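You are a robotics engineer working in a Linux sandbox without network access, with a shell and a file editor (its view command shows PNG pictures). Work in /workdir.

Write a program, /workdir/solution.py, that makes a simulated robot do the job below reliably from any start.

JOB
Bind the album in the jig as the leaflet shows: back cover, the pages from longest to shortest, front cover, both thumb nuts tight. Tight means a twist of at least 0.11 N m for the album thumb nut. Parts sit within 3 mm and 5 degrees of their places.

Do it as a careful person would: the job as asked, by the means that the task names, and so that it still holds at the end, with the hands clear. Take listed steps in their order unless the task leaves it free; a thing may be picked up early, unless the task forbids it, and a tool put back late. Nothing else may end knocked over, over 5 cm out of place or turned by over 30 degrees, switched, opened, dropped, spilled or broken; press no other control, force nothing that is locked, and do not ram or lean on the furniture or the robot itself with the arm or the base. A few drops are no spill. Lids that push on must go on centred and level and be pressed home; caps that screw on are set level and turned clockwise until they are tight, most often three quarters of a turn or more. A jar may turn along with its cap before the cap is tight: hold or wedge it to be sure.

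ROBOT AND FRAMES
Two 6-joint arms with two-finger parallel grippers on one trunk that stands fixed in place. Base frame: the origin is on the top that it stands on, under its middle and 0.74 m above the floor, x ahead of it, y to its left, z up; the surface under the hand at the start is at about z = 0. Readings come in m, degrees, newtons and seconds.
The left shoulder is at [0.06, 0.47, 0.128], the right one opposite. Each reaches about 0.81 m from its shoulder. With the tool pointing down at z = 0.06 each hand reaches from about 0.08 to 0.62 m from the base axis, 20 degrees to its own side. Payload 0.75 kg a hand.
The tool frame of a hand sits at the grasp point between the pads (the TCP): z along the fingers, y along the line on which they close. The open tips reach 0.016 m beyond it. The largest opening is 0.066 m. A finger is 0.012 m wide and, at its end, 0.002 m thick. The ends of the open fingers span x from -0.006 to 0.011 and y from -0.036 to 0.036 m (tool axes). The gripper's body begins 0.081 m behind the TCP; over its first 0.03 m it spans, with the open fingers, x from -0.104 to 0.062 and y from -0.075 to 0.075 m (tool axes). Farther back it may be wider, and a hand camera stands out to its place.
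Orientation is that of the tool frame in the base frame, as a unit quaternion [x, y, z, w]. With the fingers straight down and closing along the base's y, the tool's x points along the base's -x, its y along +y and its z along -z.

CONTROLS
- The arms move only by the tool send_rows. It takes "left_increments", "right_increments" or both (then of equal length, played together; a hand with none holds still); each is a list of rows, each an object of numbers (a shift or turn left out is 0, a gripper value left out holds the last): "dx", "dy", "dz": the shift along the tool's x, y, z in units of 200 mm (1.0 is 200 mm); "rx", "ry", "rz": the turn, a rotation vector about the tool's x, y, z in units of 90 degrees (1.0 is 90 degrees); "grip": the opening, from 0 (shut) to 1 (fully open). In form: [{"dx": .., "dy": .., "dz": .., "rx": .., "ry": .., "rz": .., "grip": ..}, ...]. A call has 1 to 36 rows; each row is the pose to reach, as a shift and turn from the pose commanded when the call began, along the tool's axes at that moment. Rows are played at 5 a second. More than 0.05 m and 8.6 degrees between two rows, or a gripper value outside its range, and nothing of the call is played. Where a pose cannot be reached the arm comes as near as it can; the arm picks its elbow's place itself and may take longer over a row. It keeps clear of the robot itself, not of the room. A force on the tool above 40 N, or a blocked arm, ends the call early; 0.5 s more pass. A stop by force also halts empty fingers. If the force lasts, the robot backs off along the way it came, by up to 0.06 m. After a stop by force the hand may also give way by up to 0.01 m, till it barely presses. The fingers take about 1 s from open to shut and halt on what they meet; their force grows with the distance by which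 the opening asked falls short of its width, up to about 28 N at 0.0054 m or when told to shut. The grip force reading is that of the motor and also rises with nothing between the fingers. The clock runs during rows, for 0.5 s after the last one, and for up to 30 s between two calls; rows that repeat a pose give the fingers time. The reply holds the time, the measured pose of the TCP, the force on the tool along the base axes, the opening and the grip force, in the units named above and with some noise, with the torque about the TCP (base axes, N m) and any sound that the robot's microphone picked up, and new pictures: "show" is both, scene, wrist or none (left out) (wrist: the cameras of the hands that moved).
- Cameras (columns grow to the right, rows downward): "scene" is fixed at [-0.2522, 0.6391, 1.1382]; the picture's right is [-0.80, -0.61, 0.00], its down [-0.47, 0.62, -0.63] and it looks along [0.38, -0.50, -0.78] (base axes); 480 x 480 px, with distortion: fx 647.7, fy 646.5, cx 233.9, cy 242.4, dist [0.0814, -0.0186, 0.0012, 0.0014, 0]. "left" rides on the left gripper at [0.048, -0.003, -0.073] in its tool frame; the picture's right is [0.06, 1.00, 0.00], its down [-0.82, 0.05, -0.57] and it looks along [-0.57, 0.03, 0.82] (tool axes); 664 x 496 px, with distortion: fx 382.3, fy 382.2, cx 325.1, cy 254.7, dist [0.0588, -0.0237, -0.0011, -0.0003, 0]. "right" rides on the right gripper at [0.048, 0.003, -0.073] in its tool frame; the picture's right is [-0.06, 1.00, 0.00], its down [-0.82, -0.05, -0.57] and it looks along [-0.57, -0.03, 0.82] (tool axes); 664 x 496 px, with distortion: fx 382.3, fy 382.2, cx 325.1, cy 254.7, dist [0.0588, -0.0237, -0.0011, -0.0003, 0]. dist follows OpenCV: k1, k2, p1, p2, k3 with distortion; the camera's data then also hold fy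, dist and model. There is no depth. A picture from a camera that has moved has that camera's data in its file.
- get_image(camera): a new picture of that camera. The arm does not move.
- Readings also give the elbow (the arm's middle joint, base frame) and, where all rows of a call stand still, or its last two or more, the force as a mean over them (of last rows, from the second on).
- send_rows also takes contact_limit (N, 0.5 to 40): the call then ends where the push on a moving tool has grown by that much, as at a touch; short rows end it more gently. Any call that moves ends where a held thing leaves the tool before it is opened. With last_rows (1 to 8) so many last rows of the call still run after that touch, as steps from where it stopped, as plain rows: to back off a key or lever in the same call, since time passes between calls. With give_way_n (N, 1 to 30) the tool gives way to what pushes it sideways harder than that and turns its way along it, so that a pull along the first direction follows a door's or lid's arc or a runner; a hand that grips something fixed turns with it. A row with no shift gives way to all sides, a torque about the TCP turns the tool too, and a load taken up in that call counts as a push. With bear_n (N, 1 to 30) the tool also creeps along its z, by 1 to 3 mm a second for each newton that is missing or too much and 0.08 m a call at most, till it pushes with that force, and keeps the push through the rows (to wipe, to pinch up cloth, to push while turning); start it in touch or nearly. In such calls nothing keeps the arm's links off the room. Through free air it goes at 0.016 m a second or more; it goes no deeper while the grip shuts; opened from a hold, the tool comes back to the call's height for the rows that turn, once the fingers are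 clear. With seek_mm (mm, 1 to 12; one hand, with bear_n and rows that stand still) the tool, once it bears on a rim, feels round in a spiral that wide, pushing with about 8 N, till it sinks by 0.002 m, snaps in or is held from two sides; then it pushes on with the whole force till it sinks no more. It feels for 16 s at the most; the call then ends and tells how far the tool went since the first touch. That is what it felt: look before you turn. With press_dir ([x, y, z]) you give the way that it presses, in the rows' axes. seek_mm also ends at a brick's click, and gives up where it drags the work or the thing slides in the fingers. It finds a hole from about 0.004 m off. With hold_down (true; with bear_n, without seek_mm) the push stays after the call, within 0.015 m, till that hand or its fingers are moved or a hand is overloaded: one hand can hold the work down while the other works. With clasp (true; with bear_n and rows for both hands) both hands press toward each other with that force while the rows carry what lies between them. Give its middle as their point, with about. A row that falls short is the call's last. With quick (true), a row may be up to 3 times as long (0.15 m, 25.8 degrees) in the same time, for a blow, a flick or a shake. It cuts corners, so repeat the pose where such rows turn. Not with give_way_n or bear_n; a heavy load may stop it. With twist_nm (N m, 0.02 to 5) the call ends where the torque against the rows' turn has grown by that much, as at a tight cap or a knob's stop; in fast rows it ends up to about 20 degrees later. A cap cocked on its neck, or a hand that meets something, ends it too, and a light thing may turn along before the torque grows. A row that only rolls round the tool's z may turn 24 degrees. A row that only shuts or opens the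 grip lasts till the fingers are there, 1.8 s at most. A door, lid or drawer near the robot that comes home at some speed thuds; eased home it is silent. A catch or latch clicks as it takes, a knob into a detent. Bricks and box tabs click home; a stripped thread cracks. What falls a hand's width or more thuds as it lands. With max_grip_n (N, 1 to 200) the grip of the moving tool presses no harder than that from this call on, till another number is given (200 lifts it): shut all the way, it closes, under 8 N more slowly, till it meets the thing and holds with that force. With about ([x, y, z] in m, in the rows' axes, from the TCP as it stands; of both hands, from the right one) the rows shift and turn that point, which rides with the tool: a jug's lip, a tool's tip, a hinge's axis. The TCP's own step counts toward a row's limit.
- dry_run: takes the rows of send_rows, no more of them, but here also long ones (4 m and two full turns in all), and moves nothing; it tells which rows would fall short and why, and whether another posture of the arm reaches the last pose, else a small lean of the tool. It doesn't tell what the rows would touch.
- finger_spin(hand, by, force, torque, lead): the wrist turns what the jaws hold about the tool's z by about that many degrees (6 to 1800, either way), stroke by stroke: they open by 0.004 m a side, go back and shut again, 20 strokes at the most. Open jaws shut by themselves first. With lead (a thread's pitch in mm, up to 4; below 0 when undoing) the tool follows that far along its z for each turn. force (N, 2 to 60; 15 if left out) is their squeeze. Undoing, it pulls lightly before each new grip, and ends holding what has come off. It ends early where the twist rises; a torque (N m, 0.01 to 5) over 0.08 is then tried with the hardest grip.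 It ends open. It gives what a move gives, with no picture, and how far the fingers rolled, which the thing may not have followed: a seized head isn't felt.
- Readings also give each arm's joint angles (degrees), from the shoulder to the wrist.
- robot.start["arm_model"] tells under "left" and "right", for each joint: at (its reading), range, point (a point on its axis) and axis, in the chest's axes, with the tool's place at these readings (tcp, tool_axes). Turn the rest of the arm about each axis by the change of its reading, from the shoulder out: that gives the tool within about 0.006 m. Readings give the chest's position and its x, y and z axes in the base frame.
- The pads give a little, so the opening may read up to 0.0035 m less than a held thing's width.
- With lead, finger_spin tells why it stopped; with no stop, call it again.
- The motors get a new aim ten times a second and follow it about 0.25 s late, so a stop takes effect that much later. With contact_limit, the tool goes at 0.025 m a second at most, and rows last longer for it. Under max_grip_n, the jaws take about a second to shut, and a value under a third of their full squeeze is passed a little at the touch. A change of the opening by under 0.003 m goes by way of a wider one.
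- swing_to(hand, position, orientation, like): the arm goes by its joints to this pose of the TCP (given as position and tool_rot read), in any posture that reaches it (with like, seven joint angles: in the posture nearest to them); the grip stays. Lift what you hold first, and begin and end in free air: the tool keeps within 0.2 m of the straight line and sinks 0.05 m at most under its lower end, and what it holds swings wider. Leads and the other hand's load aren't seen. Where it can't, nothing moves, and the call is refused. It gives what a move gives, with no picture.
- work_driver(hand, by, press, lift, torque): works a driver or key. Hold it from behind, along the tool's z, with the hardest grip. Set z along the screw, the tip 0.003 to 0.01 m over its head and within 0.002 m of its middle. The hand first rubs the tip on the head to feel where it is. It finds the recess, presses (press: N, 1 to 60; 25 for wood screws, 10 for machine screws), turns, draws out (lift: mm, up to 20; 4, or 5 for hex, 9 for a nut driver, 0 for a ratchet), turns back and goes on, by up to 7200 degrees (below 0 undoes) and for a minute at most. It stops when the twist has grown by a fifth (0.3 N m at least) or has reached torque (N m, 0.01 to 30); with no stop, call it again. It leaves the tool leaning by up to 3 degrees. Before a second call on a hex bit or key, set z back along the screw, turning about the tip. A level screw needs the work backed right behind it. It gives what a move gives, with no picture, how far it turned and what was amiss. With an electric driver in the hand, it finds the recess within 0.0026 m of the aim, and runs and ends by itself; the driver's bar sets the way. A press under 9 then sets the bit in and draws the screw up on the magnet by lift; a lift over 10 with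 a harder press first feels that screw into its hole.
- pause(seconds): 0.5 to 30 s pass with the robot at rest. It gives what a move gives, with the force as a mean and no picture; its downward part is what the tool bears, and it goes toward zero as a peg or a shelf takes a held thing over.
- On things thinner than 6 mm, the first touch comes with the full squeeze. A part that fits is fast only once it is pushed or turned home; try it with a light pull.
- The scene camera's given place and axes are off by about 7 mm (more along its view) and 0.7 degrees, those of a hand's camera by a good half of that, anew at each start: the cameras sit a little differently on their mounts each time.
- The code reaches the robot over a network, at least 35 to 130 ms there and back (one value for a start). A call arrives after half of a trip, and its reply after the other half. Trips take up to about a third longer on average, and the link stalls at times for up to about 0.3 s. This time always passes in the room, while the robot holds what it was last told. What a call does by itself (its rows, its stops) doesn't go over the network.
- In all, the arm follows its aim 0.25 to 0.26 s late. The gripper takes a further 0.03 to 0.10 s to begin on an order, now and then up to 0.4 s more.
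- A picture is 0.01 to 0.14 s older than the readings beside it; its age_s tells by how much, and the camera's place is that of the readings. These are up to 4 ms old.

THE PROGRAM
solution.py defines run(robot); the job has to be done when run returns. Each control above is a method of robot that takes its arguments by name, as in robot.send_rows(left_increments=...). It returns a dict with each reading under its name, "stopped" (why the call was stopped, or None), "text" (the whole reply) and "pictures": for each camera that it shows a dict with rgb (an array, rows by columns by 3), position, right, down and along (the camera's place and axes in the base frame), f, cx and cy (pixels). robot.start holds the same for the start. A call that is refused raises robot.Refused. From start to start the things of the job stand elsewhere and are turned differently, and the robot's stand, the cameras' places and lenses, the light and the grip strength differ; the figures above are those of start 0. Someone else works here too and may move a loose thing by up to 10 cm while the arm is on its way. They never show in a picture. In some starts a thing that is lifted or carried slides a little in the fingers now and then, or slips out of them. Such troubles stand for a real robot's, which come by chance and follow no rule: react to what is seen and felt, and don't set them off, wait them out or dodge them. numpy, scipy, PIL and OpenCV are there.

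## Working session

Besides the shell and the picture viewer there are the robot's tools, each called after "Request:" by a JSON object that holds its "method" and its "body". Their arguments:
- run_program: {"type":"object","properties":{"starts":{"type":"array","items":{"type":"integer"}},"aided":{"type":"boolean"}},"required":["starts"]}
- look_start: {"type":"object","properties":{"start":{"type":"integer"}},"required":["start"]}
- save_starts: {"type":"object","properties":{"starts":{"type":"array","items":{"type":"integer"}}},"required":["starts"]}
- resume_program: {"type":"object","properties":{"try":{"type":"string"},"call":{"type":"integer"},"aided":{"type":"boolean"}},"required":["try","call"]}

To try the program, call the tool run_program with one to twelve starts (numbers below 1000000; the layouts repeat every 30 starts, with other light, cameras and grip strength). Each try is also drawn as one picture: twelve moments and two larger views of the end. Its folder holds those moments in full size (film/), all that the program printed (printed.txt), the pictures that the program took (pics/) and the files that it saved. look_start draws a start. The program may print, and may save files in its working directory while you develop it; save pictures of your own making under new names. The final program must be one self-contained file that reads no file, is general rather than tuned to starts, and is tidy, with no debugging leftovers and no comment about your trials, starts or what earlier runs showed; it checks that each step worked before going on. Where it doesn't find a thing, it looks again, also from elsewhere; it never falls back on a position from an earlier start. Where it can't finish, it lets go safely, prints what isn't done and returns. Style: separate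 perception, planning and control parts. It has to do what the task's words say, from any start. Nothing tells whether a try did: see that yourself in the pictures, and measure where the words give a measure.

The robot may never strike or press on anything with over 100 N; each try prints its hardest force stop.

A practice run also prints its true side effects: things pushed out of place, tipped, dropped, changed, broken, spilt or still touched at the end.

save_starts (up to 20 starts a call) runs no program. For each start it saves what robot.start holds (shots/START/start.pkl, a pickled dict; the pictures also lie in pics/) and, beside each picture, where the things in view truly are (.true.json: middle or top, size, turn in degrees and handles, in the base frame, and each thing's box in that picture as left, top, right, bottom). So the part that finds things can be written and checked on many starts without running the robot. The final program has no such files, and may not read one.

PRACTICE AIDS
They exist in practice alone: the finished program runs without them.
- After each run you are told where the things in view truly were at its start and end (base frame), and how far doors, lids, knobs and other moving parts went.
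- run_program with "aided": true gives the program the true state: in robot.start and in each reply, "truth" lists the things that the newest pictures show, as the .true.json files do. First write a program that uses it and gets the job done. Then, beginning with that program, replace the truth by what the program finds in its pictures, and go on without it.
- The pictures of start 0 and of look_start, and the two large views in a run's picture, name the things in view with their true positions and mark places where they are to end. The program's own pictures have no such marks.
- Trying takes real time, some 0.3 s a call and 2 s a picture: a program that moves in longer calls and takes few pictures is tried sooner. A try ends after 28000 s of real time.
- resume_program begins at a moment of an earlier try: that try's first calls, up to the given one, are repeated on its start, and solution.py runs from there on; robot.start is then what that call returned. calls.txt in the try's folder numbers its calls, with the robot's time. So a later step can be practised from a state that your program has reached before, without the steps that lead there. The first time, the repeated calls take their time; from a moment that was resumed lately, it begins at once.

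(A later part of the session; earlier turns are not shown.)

View /workdir/runs/041_start97/film.png

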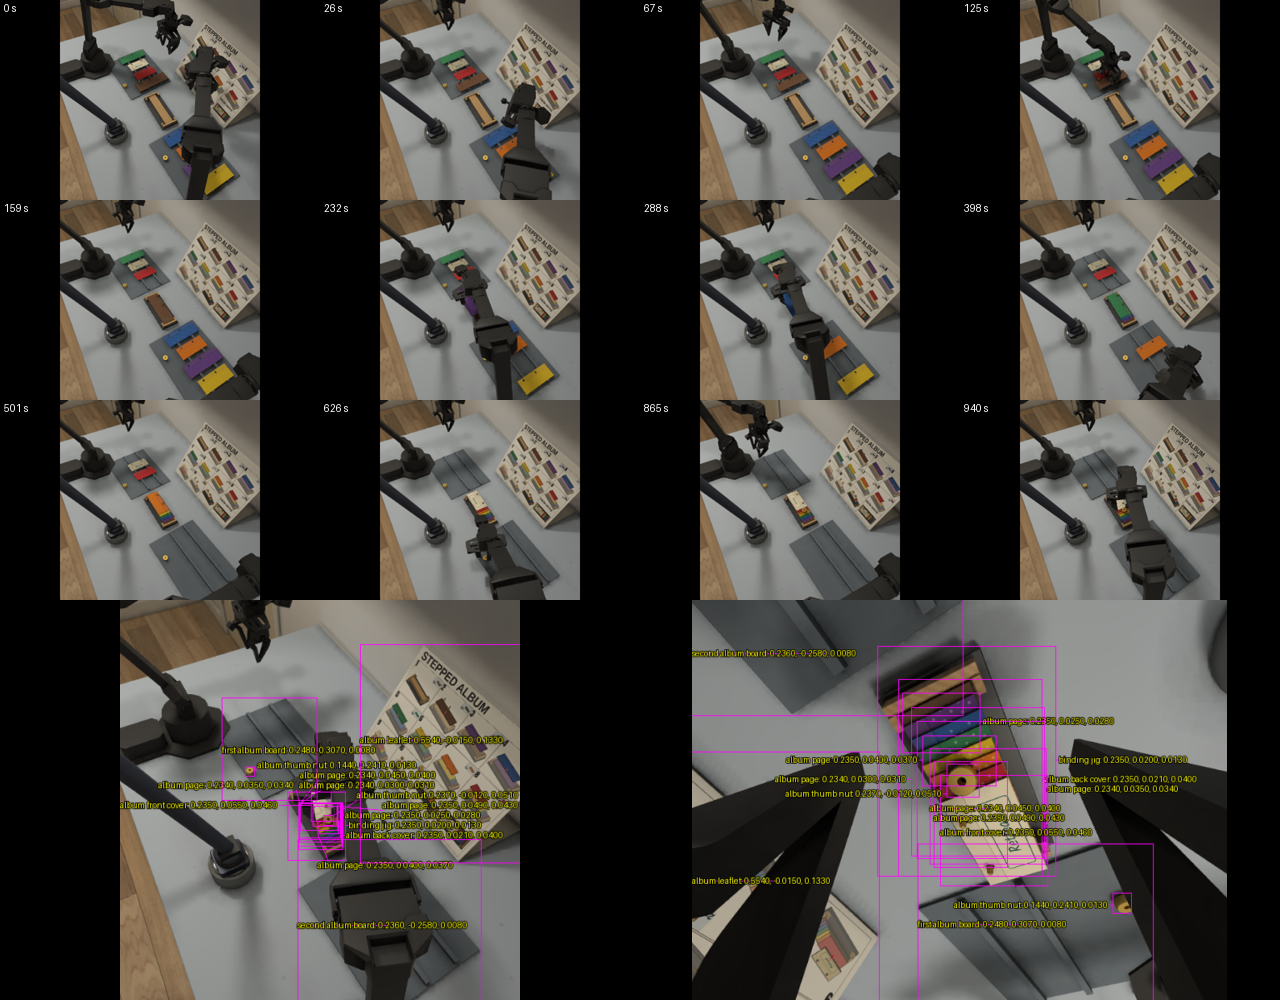

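```bash
cd /workdir && grep -nE "STEP|PRINT|PICK|DROP" runs/041_start97/log.txt | tail -40 | cut -c1-200; ls runs/041_start97 | head -5; ls runs/041_start97 | tail -30 | tr '\n' ' '; cat dev/debug.py
```

```text
32:[ 67.9 c32 p10] STEP back cover
41:[104.7 c35 p11] PICK back cover left [282.03 194.21  16.03   3.6    0.01] grip [  9.    0.  -12.5   0.    0.    0. ] cost 0.0 lean 0
96:[154.1 c72 p18] STEP purple page
109:[164.6 c76 p19] PICK purple page right [ 264.83 -294.05   15.99    4.01    0.01] grip [   9.    -0.   -12.5   -0.    -0.  -180. ] cost 0.0 lean 0
136:[194.6 c93 p22] PRINT the right arm stopped: stopped in row 25 (right hand): the held thing left the tool; the commanded pose is now the measured one
139:[199.4 c96 p22] STEP purple page
154:[206.8 c102 p24] PICK purple page right [168.76 -22.75   4.97 -96.43   9.69] grip [ -11.17   -0.    -14.15  -15.69   -0.   -179.32] cost 2.3 lean 0
223:[255.8 c143 p31] STEP blue page
234:[258.9 c146 p32] PICK blue page right [ 254.47 -142.68   15.98    4.06    0.  ] grip [   9.    -0.   -12.5   -0.    -0.  -180. ] cost 0.1 lean 0
297:[312.0 c187 p39] STEP green page
308:[322.4 c191 p40] PICK green page left [267.23 422.37  16.     3.61   0.02] grip [  9.    0.  -12.5   0.    0.    0. ] cost 0.0 lean 0
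363:[371.6 c229 p47] STEP yellow page
375:[382.9 c233 p48] PICK yellow page right [ 270.26 -369.86   16.05    4.02    0.  ] grip [  -0.    -0.   -12.5   -0.    -0.  -180. ] cost 0.2 lean 0
432:[440.4 c274 p55] STEP orange page
441:[443.1 c277 p56] PICK orange page right [ 259.41 -218.71   15.99    3.99    0.02] grip [  -1.09   -0.    -13.39   -7.85   -0.   -179.83] cost 0.1 lean 0
497:[496.3 c317 p63] STEP red page
507:[506.6 c321 p64] PICK red page left [277.09 270.14  15.95   3.72   0.03] grip [ -0.    0.  -12.5   0.    0.    0. ] cost 0.0 lean 0
560:[553.4 c359 p71] STEP front cover
569:[556.4 c362 p72] PICK front cover left [272.14 346.39  15.97   3.62   0.06] grip [ -0.    0.  -12.5   0.    0.    0. ] cost 0.0 lean 0
620:[602.7 c400 p79] STEP first thumb nut
629:[613.9 c404 p80] PICK first thumb nut right [ 137.65 -206.09    6.18    0.92    0.01] grip [ -0.   0. -21.   0.   0.   0.] cost 0.0 lean 0
652:[640.5 c422 p83] PRINT the right arm stopped: stopped in row 11 (right hand): the held thing left the tool; the commanded pose is now the measured one
688:[745.7 c473 p97] PICK first thumb nut right [227.54 -14.09  67.91   1.33  20.39] grip [ -0.   0. -21.   0.   0.   0.] cost 0.0 lean 0
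690:[751.0 c476 p98] PRINT the first thumb nut lies another way than it seemed
691:[751.0 c476 p98] PICK first thumb nut right [235.89  -7.93  62.06 110.99  89.72] grip [  11.63   -0.    -16.15   76.07   -0.   -163.14] cost 4.0 lean 0
720:[760.3 c479 p99] PRINT the first thumb nut is not seen where it was
737:[814.6 c502 p106] STEP first thumb nut
746:[827.3 c506 p107] PICK first thumb nut left [547.27  31.27  10.09   2.41  18.69] grip [  4.04   0.   -22.55   0.   -25.     0.  ] cost 3.0 lean 0
751:[832.1 c509 p108] PRINT the first thumb nut is not seen where it was
769:[883.8 c535 p116] PICK first thumb nut right [228.1  -13.97  66.83   1.57  20.08] grip [ -0.   0. -21.   0.   0.   0.] cost 0.0 lean 0
771:[889.0 c538 p117] PRINT the first thumb nut lies another way than it seemed
772:[889.0 c538 p117] PICK first thumb nut right [225.8  -23.06  79.1  141.2   87.97] grip [ 11.39   0.   -16.52   0.   -65.     0.  ] cost 6.1 lean 0
780:[896.5 c541 p118] PRINT the first thumb nut is not seen where it was
783:[903.3 c544 p119] PICK first thumb nut right [ 227.9   -21.21   65.43 -150.74   87.15] grip [ 11.39   0.   -16.52   0.   -65.     0.  ] cost 5.0 lean 0
785:[910.7 c547 p120] PRINT the first thumb nut lies another way than it seemed
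787:[918.6 c548 p120] PICK first thumb nut left [237.12 -21.02  85.77  36.65  85.3 ] grip [  9.91   0.   -18.38   0.   -55.     0.  ] cost 4.1 lean 0
793:[926.6 c551 p121] PRINT the first thumb nut is not seen where it was
797:[939.8 c555 p122] PRINT no arm can turn the first thumb nut upright
798:[939.8 c555 p122] PRINT no arm can turn the first thumb nut upright
calls.txt
dbg.pkl
film
film.png
fit_001.jpg
fit_074.jpg fit_075.jpg fit_076.jpg fit_077.jpg fit_078.jpg fit_079.jpg fit_080.jpg fit_081.jpg fit_082.jpg fit_083.jpg fit_099.jpg fit_107.jpg fit_108.jpg fit_118.jpg fit_121.jpg log.txt pics printed.txt solution.py state_0032.pkl state_0072.pkl state_0096.pkl state_0143.pkl state_0187.pkl state_0229.pkl state_0274.pkl state_0317.pkl state_0359.pkl state_0400.pkl state_0502.pkl 

# ---- development logger (not part of the final program) ----
import pickle as _pk, time as _time, traceback as _tb
np.set_printoptions(linewidth=200, suppress=True, precision=2)
_log = open("log.txt", "w", buffering=1); _LIMITS = globals().get("_LIMITS", (2000, 9)); _D = {"troubles": 0, "pics": 0, "t": 0, "calls": 0, "moves": [], "shots": []}
_U = spread(1, 1, 1, 1)
def _say(*a): print("[%5.1f c%d p%d]" % (_D["t"], _D["calls"], _D["pics"]), *a, file=_log)
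def _p(t): return np.r_[t[:3, 3] / MM, heading_of(t) / DEG, lean_of(t) / DEG]
_print = print
def print(*a, **k):
    if "file" not in k: _say("PRINT", *a); _D["troubles"] += 1
    _print(*a, **k)
def _wrap(cls, name, after=None, before=None):
    if not hasattr(cls, name): return
    old = getattr(cls, name)
    def new(self, *a, **k):
        b = before(self, *a, **k) if before else None
        r = old(self, *a, **k)
        if after: after(self, r, b, *a, **k)
        return r
    setattr(cls, name, new)
class _Robot:
    def __init__(s, r): s._r = r; s.start = r.start; s.Refused = r.Refused
    def __getattr__(s, n):
        f = getattr(s._r, n)
        def g(**k):
            if _D["t"] - s.start["t"] > _LIMITS[0] or _D["troubles"] > _LIMITS[1]: raise RuntimeError("practice budget used up")
            r = f(**k); _D["calls"] += 1; _D["t"] = r.get("t", _D["t"]); _D["last"] = r if "left_position" in r else _D["last"]
            if r["pictures"]: _D["pics"] += 1
            if r["stopped"] or n not in ("send_rows", "get_image", "pause"): _say(n, {a: b for a, b in k.items() if "incr" not in a}, "STOPPED" if r["stopped"] else "", r["stopped"])
            ex = [l for l in r["text"].split("\n") if not l.startswith(("t:", "left_", "right_", "chest", "truth")) and "joints allow" not in l and l.strip()]
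            if ex and n != "get_image": _say("   TEXT", ex)
            if r.get("truth"): _D["truth"] = r["truth"]
            return r
        return g
def _mv(s, r, b, tool, *a, **k):
    goal = s.model.readings_for(tool); _D["moves"].append((s.side, _D["t"], b[0], b[1], goal, s.aim.copy(), s.q.copy()))
    e = s.tool() ; _say("  move", s.side[0], "to", _p(tool), "err", np.r_[(e - tool)[:3, 3] / MM, unstep(inv(tool) @ e)[3:] / DEG], "F", _D["last"][s.side + "_ft_force"])
_wrap(Arm, "move", _mv, lambda s, *a, **k: (s.aim.copy(), s.q.copy()))
_wrap(Arm, "set_opening", lambda s, r, b, g: _say("  opening", s.side[0], round(g / MM), "->", s.gap, _D["last"][s.side + "_grip_force"]))
_wrap(Arm, "lower", lambda s, r, b, *a, **k: _say("  lowered, left", round(r / MM, 1)))
_wrap(Arm, "follow", lambda s, r, b, path, **k: k and _say("  follow %d q6 %.1f twist %.3f" % (len(path), s.q[5] / DEG, s.twist), r, _p(s.tool()), "F", _D["last"][s.side + "_ft_force"], "gap", s.gap))
_wrap(Binder, "see", lambda s, r, b, th, shots, **k: th is s.scene.album and _say("  album", _p((lambda x: x.model.camera(x.q) @ x.at)([x for x in s.scene.sightings if x.landmark is th.landmark][-1]))))
_wrap(Arm, "settle", lambda s, r, b, tool: _say("  settle", (s.tool() - tool)[:3, 3] / MM, "F", _D["last"][s.side + "_ft_force"]))
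_wrap(Binder, "see_on_post", lambda s, r, b, arm, nut: _say("  on post", _p(nut.pose), "height %.1f" % (r / MM), "in hand", (inv(arm.tool()) @ nut.pose)[:3, 3] / MM, "off post", (nut.pose[:3, 3] - s.scene.post_tips()[s.scene.on_post[nut]]) / MM))
_fits = []
_wrap(Fit, "__init__", lambda s, r, b, view, thing, expected, doubt, others=(), *a, **k: _fits.append((s, view, thing, list(others), expected)))
_PAL = np.array([(110,110,110),(255,240,200),(110,60,30),(220,170,100),(140,50,180),(40,80,220),(30,160,60),(255,220,0),(255,120,0),(220,20,20),(0,0,0)], np.uint8)
def _draw(view):
    im = np.ascontiguousarray(view.rgb.astype(np.uint8))
    last = {}
    for e in _fits:
        if e[1] is view and (e[2].name not in last or e[0].count >= last[e[2].name][0].count): last[e[2].name] = e
    for f, v, th, oth, _ in last.values():
        P, px, n, m, sl = outline(v, th, f.at, oth)
        if not len(P): continue
        o, ok = find_edges(v, px, n, m, 3)
        for a, k, e in zip(px, ok, o / sl): cv2.circle(im, tuple((a * 16).round().astype(int)), 20, (0, 255, 255) if k and abs(e) < 1.5 else (255, 0, 255), -1, cv2.LINE_AA, 4)
    cv2.imwrite("fit_%03d.jpg" % view.number, im[..., ::-1])
_wrap(Arm, "picture", lambda s, r, b: setattr(r, "number", _D["pics"]))
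_wrap(Arm, "shot", lambda s, r, b, view, q, gap: _D["shots"].append((view.number, s.side, q, gap, s.white, s.model.mount)))
def _fl(n):
    for f, v, th, oth, ex in _fits[n:]:
        if f.in_view >= 12: _say("    fit", th.name, "%.2f %d/%d" % (f.share, f.count, f.in_view), "d", unstep(inv(ex) @ f.at) / _U, "sd", getattr(f, "doubt", _U * 0) / _U)
def _not(s, r, b, shot, *a):
    _fl(b[0]); _draw(shot.view); _say("  noticed", [(t.name, _p(t.pose)) for t in r if t is s.album or t.landmark not in b[2]], "misfits", np.array([x.misfit for x in s.sightings[b[1]:]])); del _fits[:-12]
_wrap(Scene, "notice", _not, lambda s, shot, *a: (len(_fits), len(s.sightings), [t.landmark for t in s.things]))
_wrap(Scene, "check_held", lambda s, r, b, shot: (_fl(b), _draw(shot.view), _say("  held", r, unstep(inv(hand_pose(0, 0, 0, 0)) @ inv(s.held_at)) / _U)), lambda s, shot: len(_fits))
_wrap(Scene, "check_at", lambda s, r, b, shot, *a: (_fl(b), _draw(shot.view), _say("  check_at", r)), lambda s, *a: len(_fits))
_wrap(Scene, "measure_posts", lambda s, r, b, shot: _say("  posts", (s.album.posts - binding_points(s.album)).ravel() / MM))
_wrap(Scene, "find", lambda s, r, b, shot, th: _say("  find", th.name, "pic", shot.view.number, r and _p(th.pose)))
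def _fs(s, r, b, shots):
    for sh in shots: _draw(sh.view)
    _say("first sight", len(s.sightings), np.array([x.misfit for x in s.sightings]))
    for t in s.things: _say("   ", t.name, t.landmark and (_p(t.pose), sum(x.landmark is t.landmark for x in s.sightings)))
    _fits.clear()
_wrap(Scene, "first_sight", _fs)
def _cal(s):
    for h, m in s.models.items(): _say("cal", h, m.errors[:8] / DEG, m.errors[8:14] / MM, m.errors[14:] / DEG, "mount", m.mount[:3, 3] / MM, "white", s.arms[h].white)
_wrap(Binder, "survey", lambda s, r, b: _cal(s))
_wrap(Binder, "pick", None, lambda s, arm, th, grip, *a, **k: _say("PICK", th.name, arm.side, _p(th.pose), "grip", unstep(inv(hand_pose(0, 0, 0, 0)) @ grip.tool) / _U, "cost %.1f lean %.0f" % (grip.cost, grip.lean / DEG)))
_wrap(Binder, "__init__", lambda s, *a: _D.__setitem__("binder", s))
import sys as _sys, types as _types
_m = _sys.modules["sol"] = _types.ModuleType("sol")
for _k, _v in list(globals().items()):
    if isinstance(_v, type) and _v.__module__ == Binder.__module__ and _v is not Binder: setattr(_m, _k, _v); _v.__module__ = "sol"
_m.Binder = Binder; Binder.__module__ = "sol"
def _dump(s):
    r = s.arms["left"].robot
    for a in s.arms.values(): a.robot = None
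    _pk.dump(s, open("state_%04d.pkl" % _D["calls"], "wb"))
    for a in s.arms.values(): a.robot = r
for _n in ("stack", "set_on", "tighten"): _wrap(Binder, _n, None, lambda s, part: (_dump(s), _say("STEP", part.name)))
_run = run
if "_STATE" in globals():
    def _run(robot):
        import base64, zlib
        b = _D["binder"] = _pk.loads(zlib.decompress(base64.b64decode(_STATE))); _D["calls"] = _CALL; _D["last"] = robot.start
        for a in b.arms.values(): a.robot = robot
        if "_patch" in globals(): _patch(b)
        Binder.survey = lambda s: None
        b.bind()
def run(robot):
    t0 = _time.process_time()
    try: _run(_Robot(robot))
    except BaseException:
        _say(_tb.format_exc()); _print(_tb.format_exc()[-600:])
    b = _D.pop("binder"); _cal(b); _say("cpu", _time.process_time() - t0); _D.pop("last", None)
    _pk.dump(_D, open("dbg.pkl", "wb"))
```

```bash
cd /workdir && sed -n 640,800p runs/041_start97/log.txt | cut -c1-210 | grep -v "move [lr] to" | head -120; ls runs/041_start97/pics | tail -50 | tr '\n' ' '
```

```text
[628.2 c413 p82]   lowered, left 0.3
[631.6 c416 p82]   lowered, left 0.1
[632.8 c417 p82]   opening r 0 -> 0.0209 23.5
[635.3 c420 p83]     fit first thumb nut 0.99 68/24 d [-0.53 -0.    0.03  0.46  0.59  0.  ] sd [0.32 0.1  0.34 0.45 0.53 2.  ]
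[635.3 c420 p83]   held True [ -0.25   0.19 -21.09   0.51  -0.42  -0.1 ]
[640.5 c422 p83] send_rows {} STOPPED stopped in row 11 (right hand): the held thing left the tool; the commanded pose is now the measured one
[640.5 c422 p83]    TEXT ['stopped in row 11 (right hand): the held thing left the tool; the commanded pose is now the measured one']
[640.5 c422 p83] PRINT the right arm stopped: stopped in row 11 (right hand): the held thing left the tool; the commanded pose is now the measured one
[643.5 c424 p83]   opening r 35 -> 0.035 0.0
[645.9 c426 p83]   opening r 66 -> 0.066 0.0
[655.2 c430 p84]   find first thumb nut pic 84 False
[659.7 c433 p85]   find first thumb nut pic 85 False
[666.1 c436 p86]   find first thumb nut pic 86 False
[677.0 c440 p87]   find first thumb nut pic 87 False
[681.3 c443 p88]   find first thumb nut pic 88 False
[687.7 c446 p89]   find first thumb nut pic 89 False
[700.2 c450 p90]   find first thumb nut pic 90 False
[705.4 c453 p91]   find first thumb nut pic 91 False
[709.4 c456 p92]   find first thumb nut pic 92 False
[714.1 c459 p93]   find first thumb nut pic 93 False
[719.0 c462 p94]   find first thumb nut pic 94 False
[729.0 c466 p95]   find first thumb nut pic 95 False
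[733.6 c469 p96]   find first thumb nut pic 96 False
[737.6 c472 p97]   find first thumb nut pic 97 [227.54 -14.09  67.91   1.33  20.39]
[745.7 c473 p97] PICK first thumb nut right [227.54 -14.09  67.91   1.33  20.39] grip [ -0.   0. -21.   0.   0.   0.] cost 0.0 lean 0
[751.0 c476 p98] PRINT the first thumb nut lies another way than it seemed
[751.0 c476 p98] PICK first thumb nut right [235.89  -7.93  62.06 110.99  89.72] grip [  11.63   -0.    -16.15   76.07   -0.   -163.14] cost 4.0 lean 0
[760.3 c479 p99]   find first thumb nut pic 99 False
[760.3 c479 p99]   posts [0.84 0.05 0.67 0.11]
[760.3 c479 p99]     fit front cover 0.98 89/91 d [-0.65  0.25 -0.14 -0.05 -0.13  0.04] sd [0.7  0.08 0.31 0.49 0.19 0.13]
[760.3 c479 p99]     fit first thumb nut 0.23 17/39 d [-0.31  2.07 -9.14  1.55 -1.44 -0.09] sd [1.13 0.37 1.34 1.62 1.25 3.  ]
[760.3 c479 p99]     fit second thumb nut 0.77 77/43 d [ 0.85 -0.99 -0.08  0.57 -0.05 -0.04] sd [1.36 2.63 1.1  0.8  0.8  2.99]
[760.3 c479 p99]     fit first thumb nut 0.80 70/28 d [ 0.   -1.01  0.97  0.4  -0.28 -0.01] sd [1.09 3.79 1.49 0.86 0.81 1.  ]
[760.3 c479 p99]     fit first thumb nut 0.14 5/45 d [-1.25 -2.53 -4.16  0.25 -0.31 -0.01] sd [2.17 5.35 2.25 8.33 9.22 1.  ]
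[760.3 c479 p99]     fit first thumb nut 0.48 24/36 d [  3.92   8.72  -3.91 -18.67 -38.2    0.07] sd [0.86 2.28 0.45 1.58 1.71 1.  ]
[760.3 c479 p99]     fit first thumb nut 0.00 0/37 d [ -0.81  18.57  16.37 -26.57  29.47   0.17] sd [0.78 1.32 2.29 2.43 1.24 0.98]
[760.3 c479 p99]     fit first thumb nut 0.00 0/41 d [19.36 26.81 -0.14 35.03  5.97 -2.99] sd [1.56 1.52 1.09 1.98 1.31 0.95]
[760.3 c479 p99]     fit first thumb nut 0.00 0/47 d [ 24.55  16.79  15.73 -35.69  -1.36   1.6 ] sd [1.96 0.39 2.21 2.09 1.79 0.98]
[760.3 c479 p99]     fit first thumb nut 0.41 15/45 d [ 3.33  5.16  2.38 67.43 -1.04  0.05] sd [2.39 3.08 1.   2.33 1.48 1.  ]
[760.3 c479 p99]     fit first thumb nut 0.00 0/48 d [ 21.67 -19.31  20.23 -39.91  -5.67  -3.03] sd [2.13 1.97 0.31 1.55 1.22 0.88]
[760.3 c479 p99]     fit first thumb nut 0.00 0/47 d [ 29.47 -31.36   2.91  20.71  -3.52   1.31] sd [1.26 1.46 0.59 1.55 1.06 0.98]
[760.3 c479 p99]     fit first thumb nut 0.43 40/42 d [ 2.9  -4.23 -3.09  7.22  0.1   0.01] sd [1.   1.07 0.61 0.68 0.63 1.  ]
[760.3 c479 p99]     fit first thumb nut 0.22 17/36 d [  1.98  10.66  10.69 116.6   -1.23  -1.21] sd [1.36 1.54 0.94 1.41 1.59 1.  ]
[760.3 c479 p99]     fit first thumb nut 0.32 25/40 d [  4.53  -2.28   0.78 -16.09   0.52   0.03] sd [0.88 0.79 0.49 1.13 0.69 1.  ]
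[760.3 c479 p99]     fit first thumb nut 0.47 44/43 d [ 0.85  0.03 -0.95 22.13  4.68  0.04] sd [1.21 3.6  3.25 1.38 1.94 1.  ]
[760.3 c479 p99]     fit first thumb nut 0.00 0/22 d [ 9.12 12.64 -0.33 18.24 11.68 -1.13] sd [2.18 2.91 0.85 2.1  1.54 1.  ]
[760.3 c479 p99]     fit first thumb nut 0.55 18/16 d [-0.17  1.35  0.12 48.27  1.    0.01] sd [1.6  2.04 0.33 1.58 1.57 1.  ]
[760.3 c479 p99]     fit first thumb nut 0.00 0/16 d [12.53 -8.12 11.76 19.86  5.4   1.21] sd [2.31 1.74 3.29 2.99 1.9  0.97]
[760.3 c479 p99]     fit first thumb nut 0.00 0/18 d [ 17.7  -14.07   1.7   29.91  -6.36   0.78] sd [2.19 2.4  1.6  2.67 1.71 0.99]
[760.3 c479 p99]     fit first thumb nut 0.00 0/18 d [ 9.54 -2.26 -9.   56.05  0.53 -0.23] sd [2.92 3.78 0.96 1.55 1.7  0.99]
[760.3 c479 p99]     fit first thumb nut 0.00 0/17 d [  2.92  -2.99   0.63 -32.37   1.6    0.77] sd [3.13 3.98 1.11 2.43 1.64 0.99]
[760.3 c479 p99]     fit post 0.93 13/14 d [ 1.83 -0.01 -0.07 -0.    0.02 -0.  ] sd [0.32 0.14 0.1  0.1  0.1  0.1 ]
[760.3 c479 p99]     fit post 1.00 14/14 d [ 1.49  0.06 -0.04  0.    0.01 -0.  ] sd [0.28 0.12 0.1  0.1  0.1  0.1 ]
[760.3 c479 p99]   noticed [('front cover', array([235.99,  54.68,  44.7 , -89.92,   0.01]))] misfits [0.83 1.47]
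[760.3 c479 p99] PRINT the first thumb nut is not seen where it was
[769.7 c482 p100]   find first thumb nut pic 100 False
[774.0 c485 p101]   find first thumb nut pic 101 False
[780.6 c488 p102]   find first thumb nut pic 102 False
[791.2 c492 p103]   find first thumb nut pic 103 False
[795.7 c495 p104]   find first thumb nut pic 104 False
[802.1 c498 p105]   find first thumb nut pic 105 False
[814.6 c502 p106]   find first thumb nut pic 106 [547.27  31.26  10.1    1.18  18.7 ]
[814.6 c502 p106] STEP first thumb nut
[827.3 c506 p107]   posts [1.07 0.32 1.1  0.3 ]
[827.3 c506 p107]     fit front cover 1.00 113/112 d [-0.25  0.41  0.27 -0.04  0.02 -0.05] sd [0.18 0.07 0.22 0.35 0.19 0.12]
[827.3 c506 p107]     fit post 1.00 21/21 d [ 0.23  0.27 -0.01 -0.01 -0.    0.  ] sd [0.1  0.09 0.1  0.1  0.1  0.1 ]
[827.3 c506 p107]     fit post 1.00 15/16 d [ 0.43  0.19  0.   -0.    0.    0.  ] sd [0.17 0.1  0.1  0.1  0.1  0.1 ]
[827.3 c506 p107]   noticed [('front cover', array([236.39,  54.95,  44.71, -89.98,   0.  ]))] misfits [0.44]
[827.3 c506 p107]   album [236.38  54.96  44.9  -89.96   0.04]
[827.3 c506 p107] PICK first thumb nut left [547.27  31.27  10.09   2.41  18.69] grip [  4.04   0.   -22.55   0.   -25.     0.  ] cost 3.0 lean 0
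[832.1 c509 p108]   find first thumb nut pic 108 False
[832.1 c509 p108]     fit first thumb nut 0.27 25/45 d [ 2.62 -2.63 -1.88 -1.86  9.72 -0.5 ] sd [2.33 1.09 1.03 0.9  0.82 2.99]
[832.1 c509 p108]   noticed [] misfits []
[832.1 c509 p108] PRINT the first thumb nut is not seen where it was
[839.3 c512 p109]   find first thumb nut pic 109 False
[843.8 c515 p110]   find first thumb nut pic 110 False
[847.8 c518 p111]   find first thumb nut pic 111 False
[852.5 c521 p112]   find first thumb nut pic 112 False
[857.4 c524 p113]   find first thumb nut pic 113 False
[867.4 c528 p114]   find first thumb nut pic 114 False
[871.5 c531 p115]   find first thumb nut pic 115 False
[875.9 c534 p116]   find first thumb nut pic 116 [228.1  -13.97  66.83   1.57  20.08]
[883.8 c535 p116] PICK first thumb nut right [228.1  -13.97  66.83   1.57  20.08] grip [ -0.   0. -21.   0.   0.   0.] cost 0.0 lean 0
[889.0 c538 p117] PRINT the first thumb nut lies another way than it seemed
[889.0 c538 p117] PICK first thumb nut right [225.8  -23.06  79.1  141.2   87.97] grip [ 11.39   0.   -16.52   0.   -65.     0.  ] cost 6.1 lean 0
[896.5 c541 p118]   find first thumb nut pic 118 False
[896.5 c541 p118]   posts [1.07 0.32 1.1  0.3 ]
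[896.5 c541 p118]     fit front cover 0.99 100/101 d [ 0.03  0.09  0.27  0.09 -0.41 -0.01] sd [0.12 0.08 0.36 0.55 0.28 0.09]
[896.5 c541 p118]     fit first thumb nut 0.23 9/43 d [-4.94  3.88  2.41 -4.48  0.16  0.15] sd [2.27 0.34 0.51 1.77 2.9  3.  ]
[896.5 c541 p118]     fit post 0.79 11/13 d [ 0.27  0.51 -0.   -0.    0.    0.  ] sd [0.14 0.09 0.1  0.1  0.1  0.1 ]
[896.5 c541 p118]   noticed [('front cover', array([236.43,  54.96,  44.71, -89.99,   0.01]))] misfits [1.31]
[896.5 c541 p118] PRINT the first thumb nut is not seen where it was
[903.3 c544 p119]   find first thumb nut pic 119 [ 227.9   -21.21   65.43 -150.74   87.15]
[903.3 c544 p119] PICK first thumb nut right [ 227.9   -21.21   65.43 -150.74   87.15] grip [ 11.39   0.   -16.52   0.   -65.     0.  ] cost 5.0 lean 0
[910.7 c547 p120] PRINT the first thumb nut lies another way than it seemed
[918.6 c548 p120] PICK first thumb nut left [237.12 -21.02  85.77  36.65  85.3 ] grip [  9.91   0.   -18.38   0.   -55.     0.  ] cost 4.1 lean 0
[926.6 c551 p121]   posts [1.07 0.32 1.1  0.3 ]
[926.6 c551 p121]     fit front cover 1.00 88/89 d [-0.74 -0.84 -0.79  0.26  0.16 -0.23] sd [0.08 0.18 0.62 0.74 0.37 0.15]
[926.6 c551 p121]     fit first thumb nut 0.64 49/38 d [ 9.52  3.93  3.3  -2.79 -0.68 -0.06] sd [1.59 0.19 0.59 0.69 1.17 2.98]
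[926.6 c551 p121]   noticed [('front cover', array([236.21,  55.18,  44.69, -90.04,   0.01]))] misfits [1.87]
[926.6 c551 p121] PRINT the first thumb nut is not seen where it was
[939.8 c555 p122]   find first thumb nut pic 122 [246.08 -13.34  52.28 173.14  81.67]
[939.8 c555 p122] PRINT no arm can turn the first thumb nut upright
[939.8 c555 p122] PRINT no arm can turn the first thumb nut upright
[939.8 c555 p122] Traceback (most recent call last):
  File "solution.py", line 1974, in run
521_right.json 521_right.png 524_right.json 524_right.png 527_right.json 527_right.png 530_right.json 530_right.png 534_right.json 534_right.png 538_left.json 538_left.png 541_left.json 541_left.png 544_left.json 544_left.png 548_right.json 548_right.png 553_left.json 553_left.png 556_left.json 556_left.png 559_left.json 559_left.png 562_left.json 562_left.png 565_left.json 565_left.png 568_left.json 568_left.png 571_left.json 571_left.png 576_left.json 576_left.png 579_left.json 579_left.png 582_left.json 582_left.png 586_right.json 586_right.png 589_right.json 589_right.png 592_right.json 592_right.png 595_right.json 595_right.png 600_left.json 600_left.png 604_right.json 604_right.png 
```

```bash
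cd /workdir && cat src/45_scene.py; cat tools/lib.py
```

```text
class Shot:
    """A picture, with the arm and the joint readings at which it was taken."""

    def __init__(self, model, q, view):
        self.model, self.q, self.view = model, q, view

    def camera(self):
        return self.model.camera(self.q)


class Scene:
    """What is known of the things. The album is known by its top: first the jig, then the sheet put in last."""

    def __init__(self):
        self.sheets = [make_sheet(number, *sheet) for number, sheet in enumerate(SHEETS)]
        self.nuts = [make_nut("first thumb nut"), make_nut("second thumb nut")]
        self.album = make_jig()
        self.things = [self.album] + self.sheets + self.nuts
        self.sightings = []
        self.held, self.held_at = None, None
        self.on_post = {}           # for each nut that sits on a post, the number of that post

    def placed(self, thing):
        """The other things that rest somewhere, with their poses."""
        return [(other, other.pose) for other in self.things if other is not thing and other.landmark]

    def around(self, shot, thing):
        """The other things and their poses in the camera's frame."""
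        to_camera = inv(shot.camera())
        placed = [(other, to_camera @ at) for other, at in self.placed(thing)]
        if self.held and self.held is not thing:
            placed.append((self.held, inv(shot.model.mount) @ self.held_at))
        return placed

    def candidates(self, shot, thing, floor, doubt):
        """The fits that a search of the picture leads to, as (score, fit), the best first."""
        others, camera, found = self.around(shot, thing), shot.camera(), []
        places = search_nuts(shot.view, camera, floor) if thing.is_round else search(shot.view, camera, thing, floor)
        fitter = fit_nut if thing.is_round else partial(self.fit_either_way, camera)
        for score, rough in places:
            fit = fitter(shot.view, thing, inv(camera) @ rough, doubt, others)
            if fit:
                found.append((score + fit.share, fit))
        return sorted(found, key=lambda pair: -pair[0])

    def fit_either_way(self, camera, view, thing, rough, doubt, others):
        """Fits a long thing this or the other way round; None unless it is plain how it lies."""
        def lies_as_before(at):
            play = spread(120, 20, 15, 40) if thing is self.album else spread(10, 20, 15, 8)
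            return thing.pose is not None and (abs(unstep(inv(thing.pose) @ camera @ at)) < play).all()

        fits = [Fit(view, thing, rough @ turn("z", flip), doubt, others, (20, 12, 6, 3, 2))
                for flip in ((0, np.pi) if thing in self.sheets else (0,))]
        if len(fits) == 2:
            shown = [(marks_shown(view, thing, fit.at) + lies_as_before(fit.at) / 3) * fit.share for fit in fits]
            fits = [fits[np.argmax(shown)]] if np.ptp(shown) > 0.2 else []
        return next((fit for fit in fits if fit.count > 60 and fit.share > 0.72), None)

    def first_sight(self, shots):
        """Finds the jig and the sheets while the arms' errors are still unknown, and so calibrates the arms."""
        landmarks = []
        for thing in [self.album] + self.sheets:
            floor = 0.0 if thing is self.album else RAIL_TOP
            found = [(score, shot, fit) for shot in shots
                     for score, fit in self.candidates(shot, thing, floor, spread(10, 20, 6, 6))[:1]]
            if not found:
                continue
            _, shot, fit = max(found, key=lambda entry: entry[0])
            landmark = Landmark(shot.camera() @ fit.at, floor)
            landmarks.append((thing, landmark))
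            for _, shot, fit in found:
                if thing is self.album and (inv(landmark.pose) @ shot.camera() @ fit.at)[0, 0] < 0:
                    fit = Fit(shot.view, thing, fit.at @ turn("z", np.pi), spread(10, 20, 6, 6), reaches=(3, 2))
                gap = inv(landmark.pose) @ shot.camera() @ fit.at
                if np.linalg.norm(gap[:2, 3]) < 90 * MM and gap[0, 0] > np.cos(25 * DEG):
                    self.sightings.append(Sighting(shot.model, shot.q, landmark, fit))
        if self.sightings:
            calibrate(self.sightings, 12)
            self.sightings = [s for s in self.sightings if s.misfit < 10]
            calibrate(self.sightings)
        for thing, landmark in landmarks:
            if any(s.landmark is landmark for s in self.sightings):
                thing.landmark = landmark

    def found_at(self, shot, thing, fit):
        """Gives the thing a new place, with a floor if it lies flat at the height of one."""
        at = shot.camera() @ fit.at
        floor = min((0.0, BOARD_TOP, RAIL_TOP), key=lambda height: abs(height - at[2, 3]))
        if thing is self.album:
            thing.landmark = Landmark(at, thing.seat)
        elif thing.is_round:
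            thing.landmark = Landmark(at, at[2, 3] if lean_of(at) < 10 * DEG else None, 10 * MM)
        else:
            thing.landmark = Landmark(at, floor if abs(floor - at[2, 3]) < 2 * MM and lean_of(at) < 2 * DEG else None)
        self.sightings.append(Sighting(shot.model, shot.q, thing.landmark, fit))

    def find(self, shot, thing):
        """Searches the picture for a thing whose place is not known."""
        if thing is self.album:
            tries = [(thing.seat, spread(6, 2, 1, 6))]
        elif thing.is_round:
            tries = [(BOARD_TOP, spread(6, 3, 1, 1)), (thing.seat, spread(6, 5, 10, 1)), (30 * MM, spread(6, 5, 10, 1))]
        else:
            tries = [(10 * MM, spread(8, 10, 6, 6)), (45 * MM, spread(8, 10, 8, 6))]
        for floor, doubt in tries:
            for _, fit in self.candidates(shot, thing, floor, doubt):
                at = shot.camera() @ fit.at
                if -5 * MM < at[2, 3] < 75 * MM and (not thing.is_round or self.may_be_nut(shot, thing, at)):
                    self.found_at(shot, thing, fit)
                    calibrate(self.sightings, 2)
                    return True
        return False

    def may_be_nut(self, shot, nut, at):
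        """Whether something round at this pose neither floats in the air nor is the other nut."""
        other = self.nuts[1 - self.nuts.index(nut)]
        if apply(at, nut.corners())[:, 2].min() > RAIL_TOP + 10 * MM and not self.over_album(at):
            return False
        if other is self.held:
            place = shot.model.tool(shot.q) @ self.held_at
        elif other.landmark or other in self.on_post:
            place = other.pose
        else:
            return True
        sight, other_sight = [(point - shot.camera())[:3, 3] for point in (at, place)]
        return np.linalg.norm(np.cross(unit(sight), other_sight)) > 1.5 * NUT_RADIUS

    def notice(self, shot, afresh=None):
        """Checks every thing that should be in the picture, and returns those that were seen.

        The place of the thing given as afresh is taken from this picture alone."""
        camera, seen, gone = shot.camera(), [], []
        for thing, at in self.placed(None):
            doubt = spread(4, 2, 1, 3) if thing.landmark.floor is not None else spread(4, 4, 3, 3)
            fit = Fit(shot.view, thing, inv(camera) @ at, doubt, self.around(shot, thing))
            if fit.share > 0.65 and fit.count >= (45 if thing.is_round and is_upright(at) else 25):
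                if thing is afresh:
                    self.found_at(shot, thing, fit)
                else:
                    self.sightings.append(Sighting(shot.model, shot.q, thing.landmark, fit))
                seen.append((thing, fit, self.sightings[-1]))
            elif fit.share < 0.4 and fit.in_view > (25 if thing.is_round else 60):
                gone.append(thing)
        if seen:
            calibrate(self.sightings)
        moved = [entry for entry in seen if entry[2].misfit > 8]
        for thing, fit, sighting in moved:
            self.sightings.remove(sighting)
            self.found_at(shot, thing, fit)
        if moved:
            calibrate(self.sightings)
        for thing in gone:
            thing.lose()
        seen = [entry[0] for entry in seen] + [thing for thing in gone if self.find(shot, thing)]
        if self.album in seen and len(self.album.posts):
            self.measure_posts(shot)
        return seen

    def measure_posts(self, shot):
        """Corrects where the posts stand within the play of the top sheet's holes."""
        album, post = self.album, make_post()
        top = inv(shot.camera()) @ album.pose
        others = self.around(shot, album) + [(Thing(album.name, album.solids[:1]), top)]
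        posts = album.posts.copy()
        for k, (x, y) in enumerate(posts):
            fit = Fit(shot.view, post, top @ shift(x, y, BED_TOP - album.seat), spread(0.8, 0.1, 0.1, 0.1), others,
                      (6, 3, 2))
            if fit.share > 0.7 and fit.count >= 11 and np.linalg.norm(fit.at[:3, 3]) < 200 * MM:
                posts[k] = (inv(top) @ fit.at)[:2, 3]
        self.set_posts(posts, 1.3 * MM)

    def set_posts(self, posts, play):
        middles = binding_points(self.album)
        off = posts - middles
        self.album.posts = middles + unit(off) * np.minimum(np.linalg.norm(off, axis=1, keepdims=True), play)

    def post_tips(self):
        album = self.album
        return apply(album.pose, [(x, y, BED_TOP + POST_TOP - album.seat) for x, y in album.posts])

    def over_album(self, at):
        """Whether a thing at this pose lies on the album or leans on it."""
        if self.album.pose is None:
            return False
        point, corners = (inv(self.album.pose) @ at)[:2, 3], self.album.corners()[:, :2]
        outside = np.maximum(corners.min(0) - point, point - corners.max(0)).max()
        return outside < 30 * MM and at[2, 3] > RAIL_TOP + 3 * MM

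    def post_under(self, nut):
        """The number of the post that a nut sits on, or None. So near a post, it can stand nowhere else."""
        if nut.landmark and is_upright(nut.pose):
            off = nut.pose[:3, 3] - self.post_tips()
            for number, (x, y, z) in enumerate(off):
                if np.hypot(x, y) < 5 * MM and z < 3 * MM:
                    return number
        return None

    def check_held(self, shot):
        """Measures how the held thing lies in the fingers; False if it is not seen there."""
        thing = self.held
        expected, others = inv(shot.model.mount) @ self.held_at, self.around(shot, thing)
        fit = Fit(shot.view, thing, expected, spread(3, 2, 2, 2), others)
        if fit.share < 0.85:
            slid = Fit(shot.view, thing, expected, spread(8, 5, 8, 5), others, (45, 30, 20, 12, 6, 3, 2))
            fit = slid if slid.share > fit.share + 0.05 else fit
        if fit.share < 0.62 or fit.count < 25 or lean_of(inv(expected) @ fit.at) > 35 * DEG:
            return False
        self.held_at = shot.model.mount @ fit.at
        return True

    def check_attitude(self, shot, nut):
        """False if a close picture shows that a nut's axis points another way; the nut then gets its new pose."""
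        doubt = spread(5, 5, 10, 1) if self.over_album(nut.pose) else spread(5, 3, 1, 1)
        fit = fit_nut(shot.view, nut, inv(shot.camera()) @ nut.ground(), doubt, self.around(shot, nut))
        if not fit or (inv(nut.pose) @ shot.camera() @ fit.at)[2, 2] > np.cos(15 * DEG):
            return True
        self.found_at(shot, nut, fit)
        return False

    def check_at(self, shot, thing, at):
        """Looks for a thing that was let go at this pose."""
        fit = Fit(shot.view, thing, inv(shot.camera()) @ at, spread(3, 3, 2, 2), self.around(shot, thing),
                  (20, 12, 6, 3, 2))
        if fit.share > 0.72 and fit.count > (45 if thing.is_round else 60):
            self.found_at(shot, thing, fit)
        return thing.landmark is not None

    def put_on_top(self, sheet, place):
        """Makes a sheet that is seen to be seated the album's top; place is where it was meant to lie."""
        old, at = self.album, level(*sheet.pose[:2, 3], sheet.seat, heading_of(sheet.pose))
        sheet.under = [solid.moved(shift(z=-sheet.seat) @ inv(flat(place)) @ flat(old.pose) @ shift(z=old.seat))
                       for solid in old.solids + old.under]
        sheet.landmark.floor = sheet.seat
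        self.things.remove(old)
        self.album = sheet
        posts = apply(inv(at) @ place, np.c_[binding_points(sheet), [0, 0]])
        self.set_posts(posts[:, :2], 0.5 * MM if sheet.holes else 0)
        calibrate(self.sightings, 2)
import os; os.environ['OMP_NUM_THREADS']=os.environ['OPENBLAS_NUM_THREADS']='1'
import glob,pickle,json,time
for _f in sorted(glob.glob('/workdir/src/*.py')): exec(compile(open(_f).read(),_f,'exec'))
np.set_printoptions(linewidth=200,suppress=True,precision=2)
def reading(r,h): return pose(Rotation.from_quat(r[h+'_tool_rot']).as_matrix(),r[h+'_position'])
def campose(p): return pose(Rotation.from_matrix(np.array([p['right'],p['down'],p['along']]).T).as_matrix(),p['position'])
PAL=np.array([(110,110,110),(255,240,200),(110,60,30),(220,170,100),(140,50,180),(40,80,220),(30,160,60),(255,220,0),(255,120,0),(220,20,20),(0,0,0)],np.uint8)
def labimg(v): return PAL[v.labels]
def save(name,ims,cols,sc=1):
    h=max(i.shape[0] for i in ims);w=max(i.shape[1] for i in ims);o=np.zeros((h*((len(ims)+cols-1)//cols),w*cols,3),np.uint8)
    for k,i in enumerate(ims): o[k//cols*h:k//cols*h+i.shape[0],k%cols*w:k%cols*w+i.shape[1]]=i
    cv2.imwrite(name,cv2.resize(o,None,fx=sc,fy=sc,interpolation=cv2.INTER_AREA)[...,::-1])
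def overlay(v,items,im=None):
    im=np.ascontiguousarray(v.rgb.astype(np.uint8)) if im is None else im
    for th,at,oth in items:
        P,px,n,m,sl=outline(v,th,at,oth)
        if not len(P): continue
        o,ok=find_edges(v,px,n,m,3);o/=sl
        for a,k,e in zip(px,ok,o): cv2.circle(im,tuple((a*16).round().astype(int)),20,(0,255,255) if k and abs(e)<1.5 else (255,0,255),-1,cv2.LINE_AA,4)
        if th.holes:
            for a in find_rims(v,th,at,oth,2)[1]: cv2.circle(im,tuple((a*16).round().astype(int)),14,(255,255,255),-1,cv2.LINE_AA,4)
    return im
import sys, types
class _Un(pickle.Unpickler):
    def find_class(s, m, n): return globals()[n] if m == 'sol' else super().find_class(m, n)
class Run:
    def __init__(s, tag):
        s.R = glob.glob('/workdir/runs/%s*' % tag)[0]
        s.D = pickle.load(open(s.R + '/dbg.pkl', 'rb'))
        fs = sorted(glob.glob(s.R + '/pics/*.png'), key=lambda f: int(f.split('/')[-1].split('_')[0]))
        s.files = fs[-s.D['pics']:]
        s.states = sorted(glob.glob(s.R + '/state_*.pkl'))
    def state(s, k=-1): return _Un(open(s.states[k], 'rb')).load()
    def view(s, n):
        f = s.files[n - 1]; j = json.load(open(f[:-3] + 'json')); j['rgb'] = cv2.imread(f)[..., ::-1].copy(); j.setdefault('f', j.get('fx'))
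        v = View(j); _, v.side, v.q, v.gap, v.wh, v.mount = [x for x in s.D['shots'] if x[0] == n][0]; v.sort_materials(v.wh, inv(v.mount), v.gap); return v
    def shot(s, n, b=None):
        v = s.view(n); b = b or s.state(); return Shot(b.models[v.side], v.q, v)
def crop(im, c, r, sc):
    im = np.pad(im, ((r, r), (r, r), (0, 0))); x, y = int(c[0]), int(c[1])
    return cv2.resize(im[y:y + 2 * r, x:x + 2 * r], None, fx=sc, fy=sc, interpolation=cv2.INTER_CUBIC)
```

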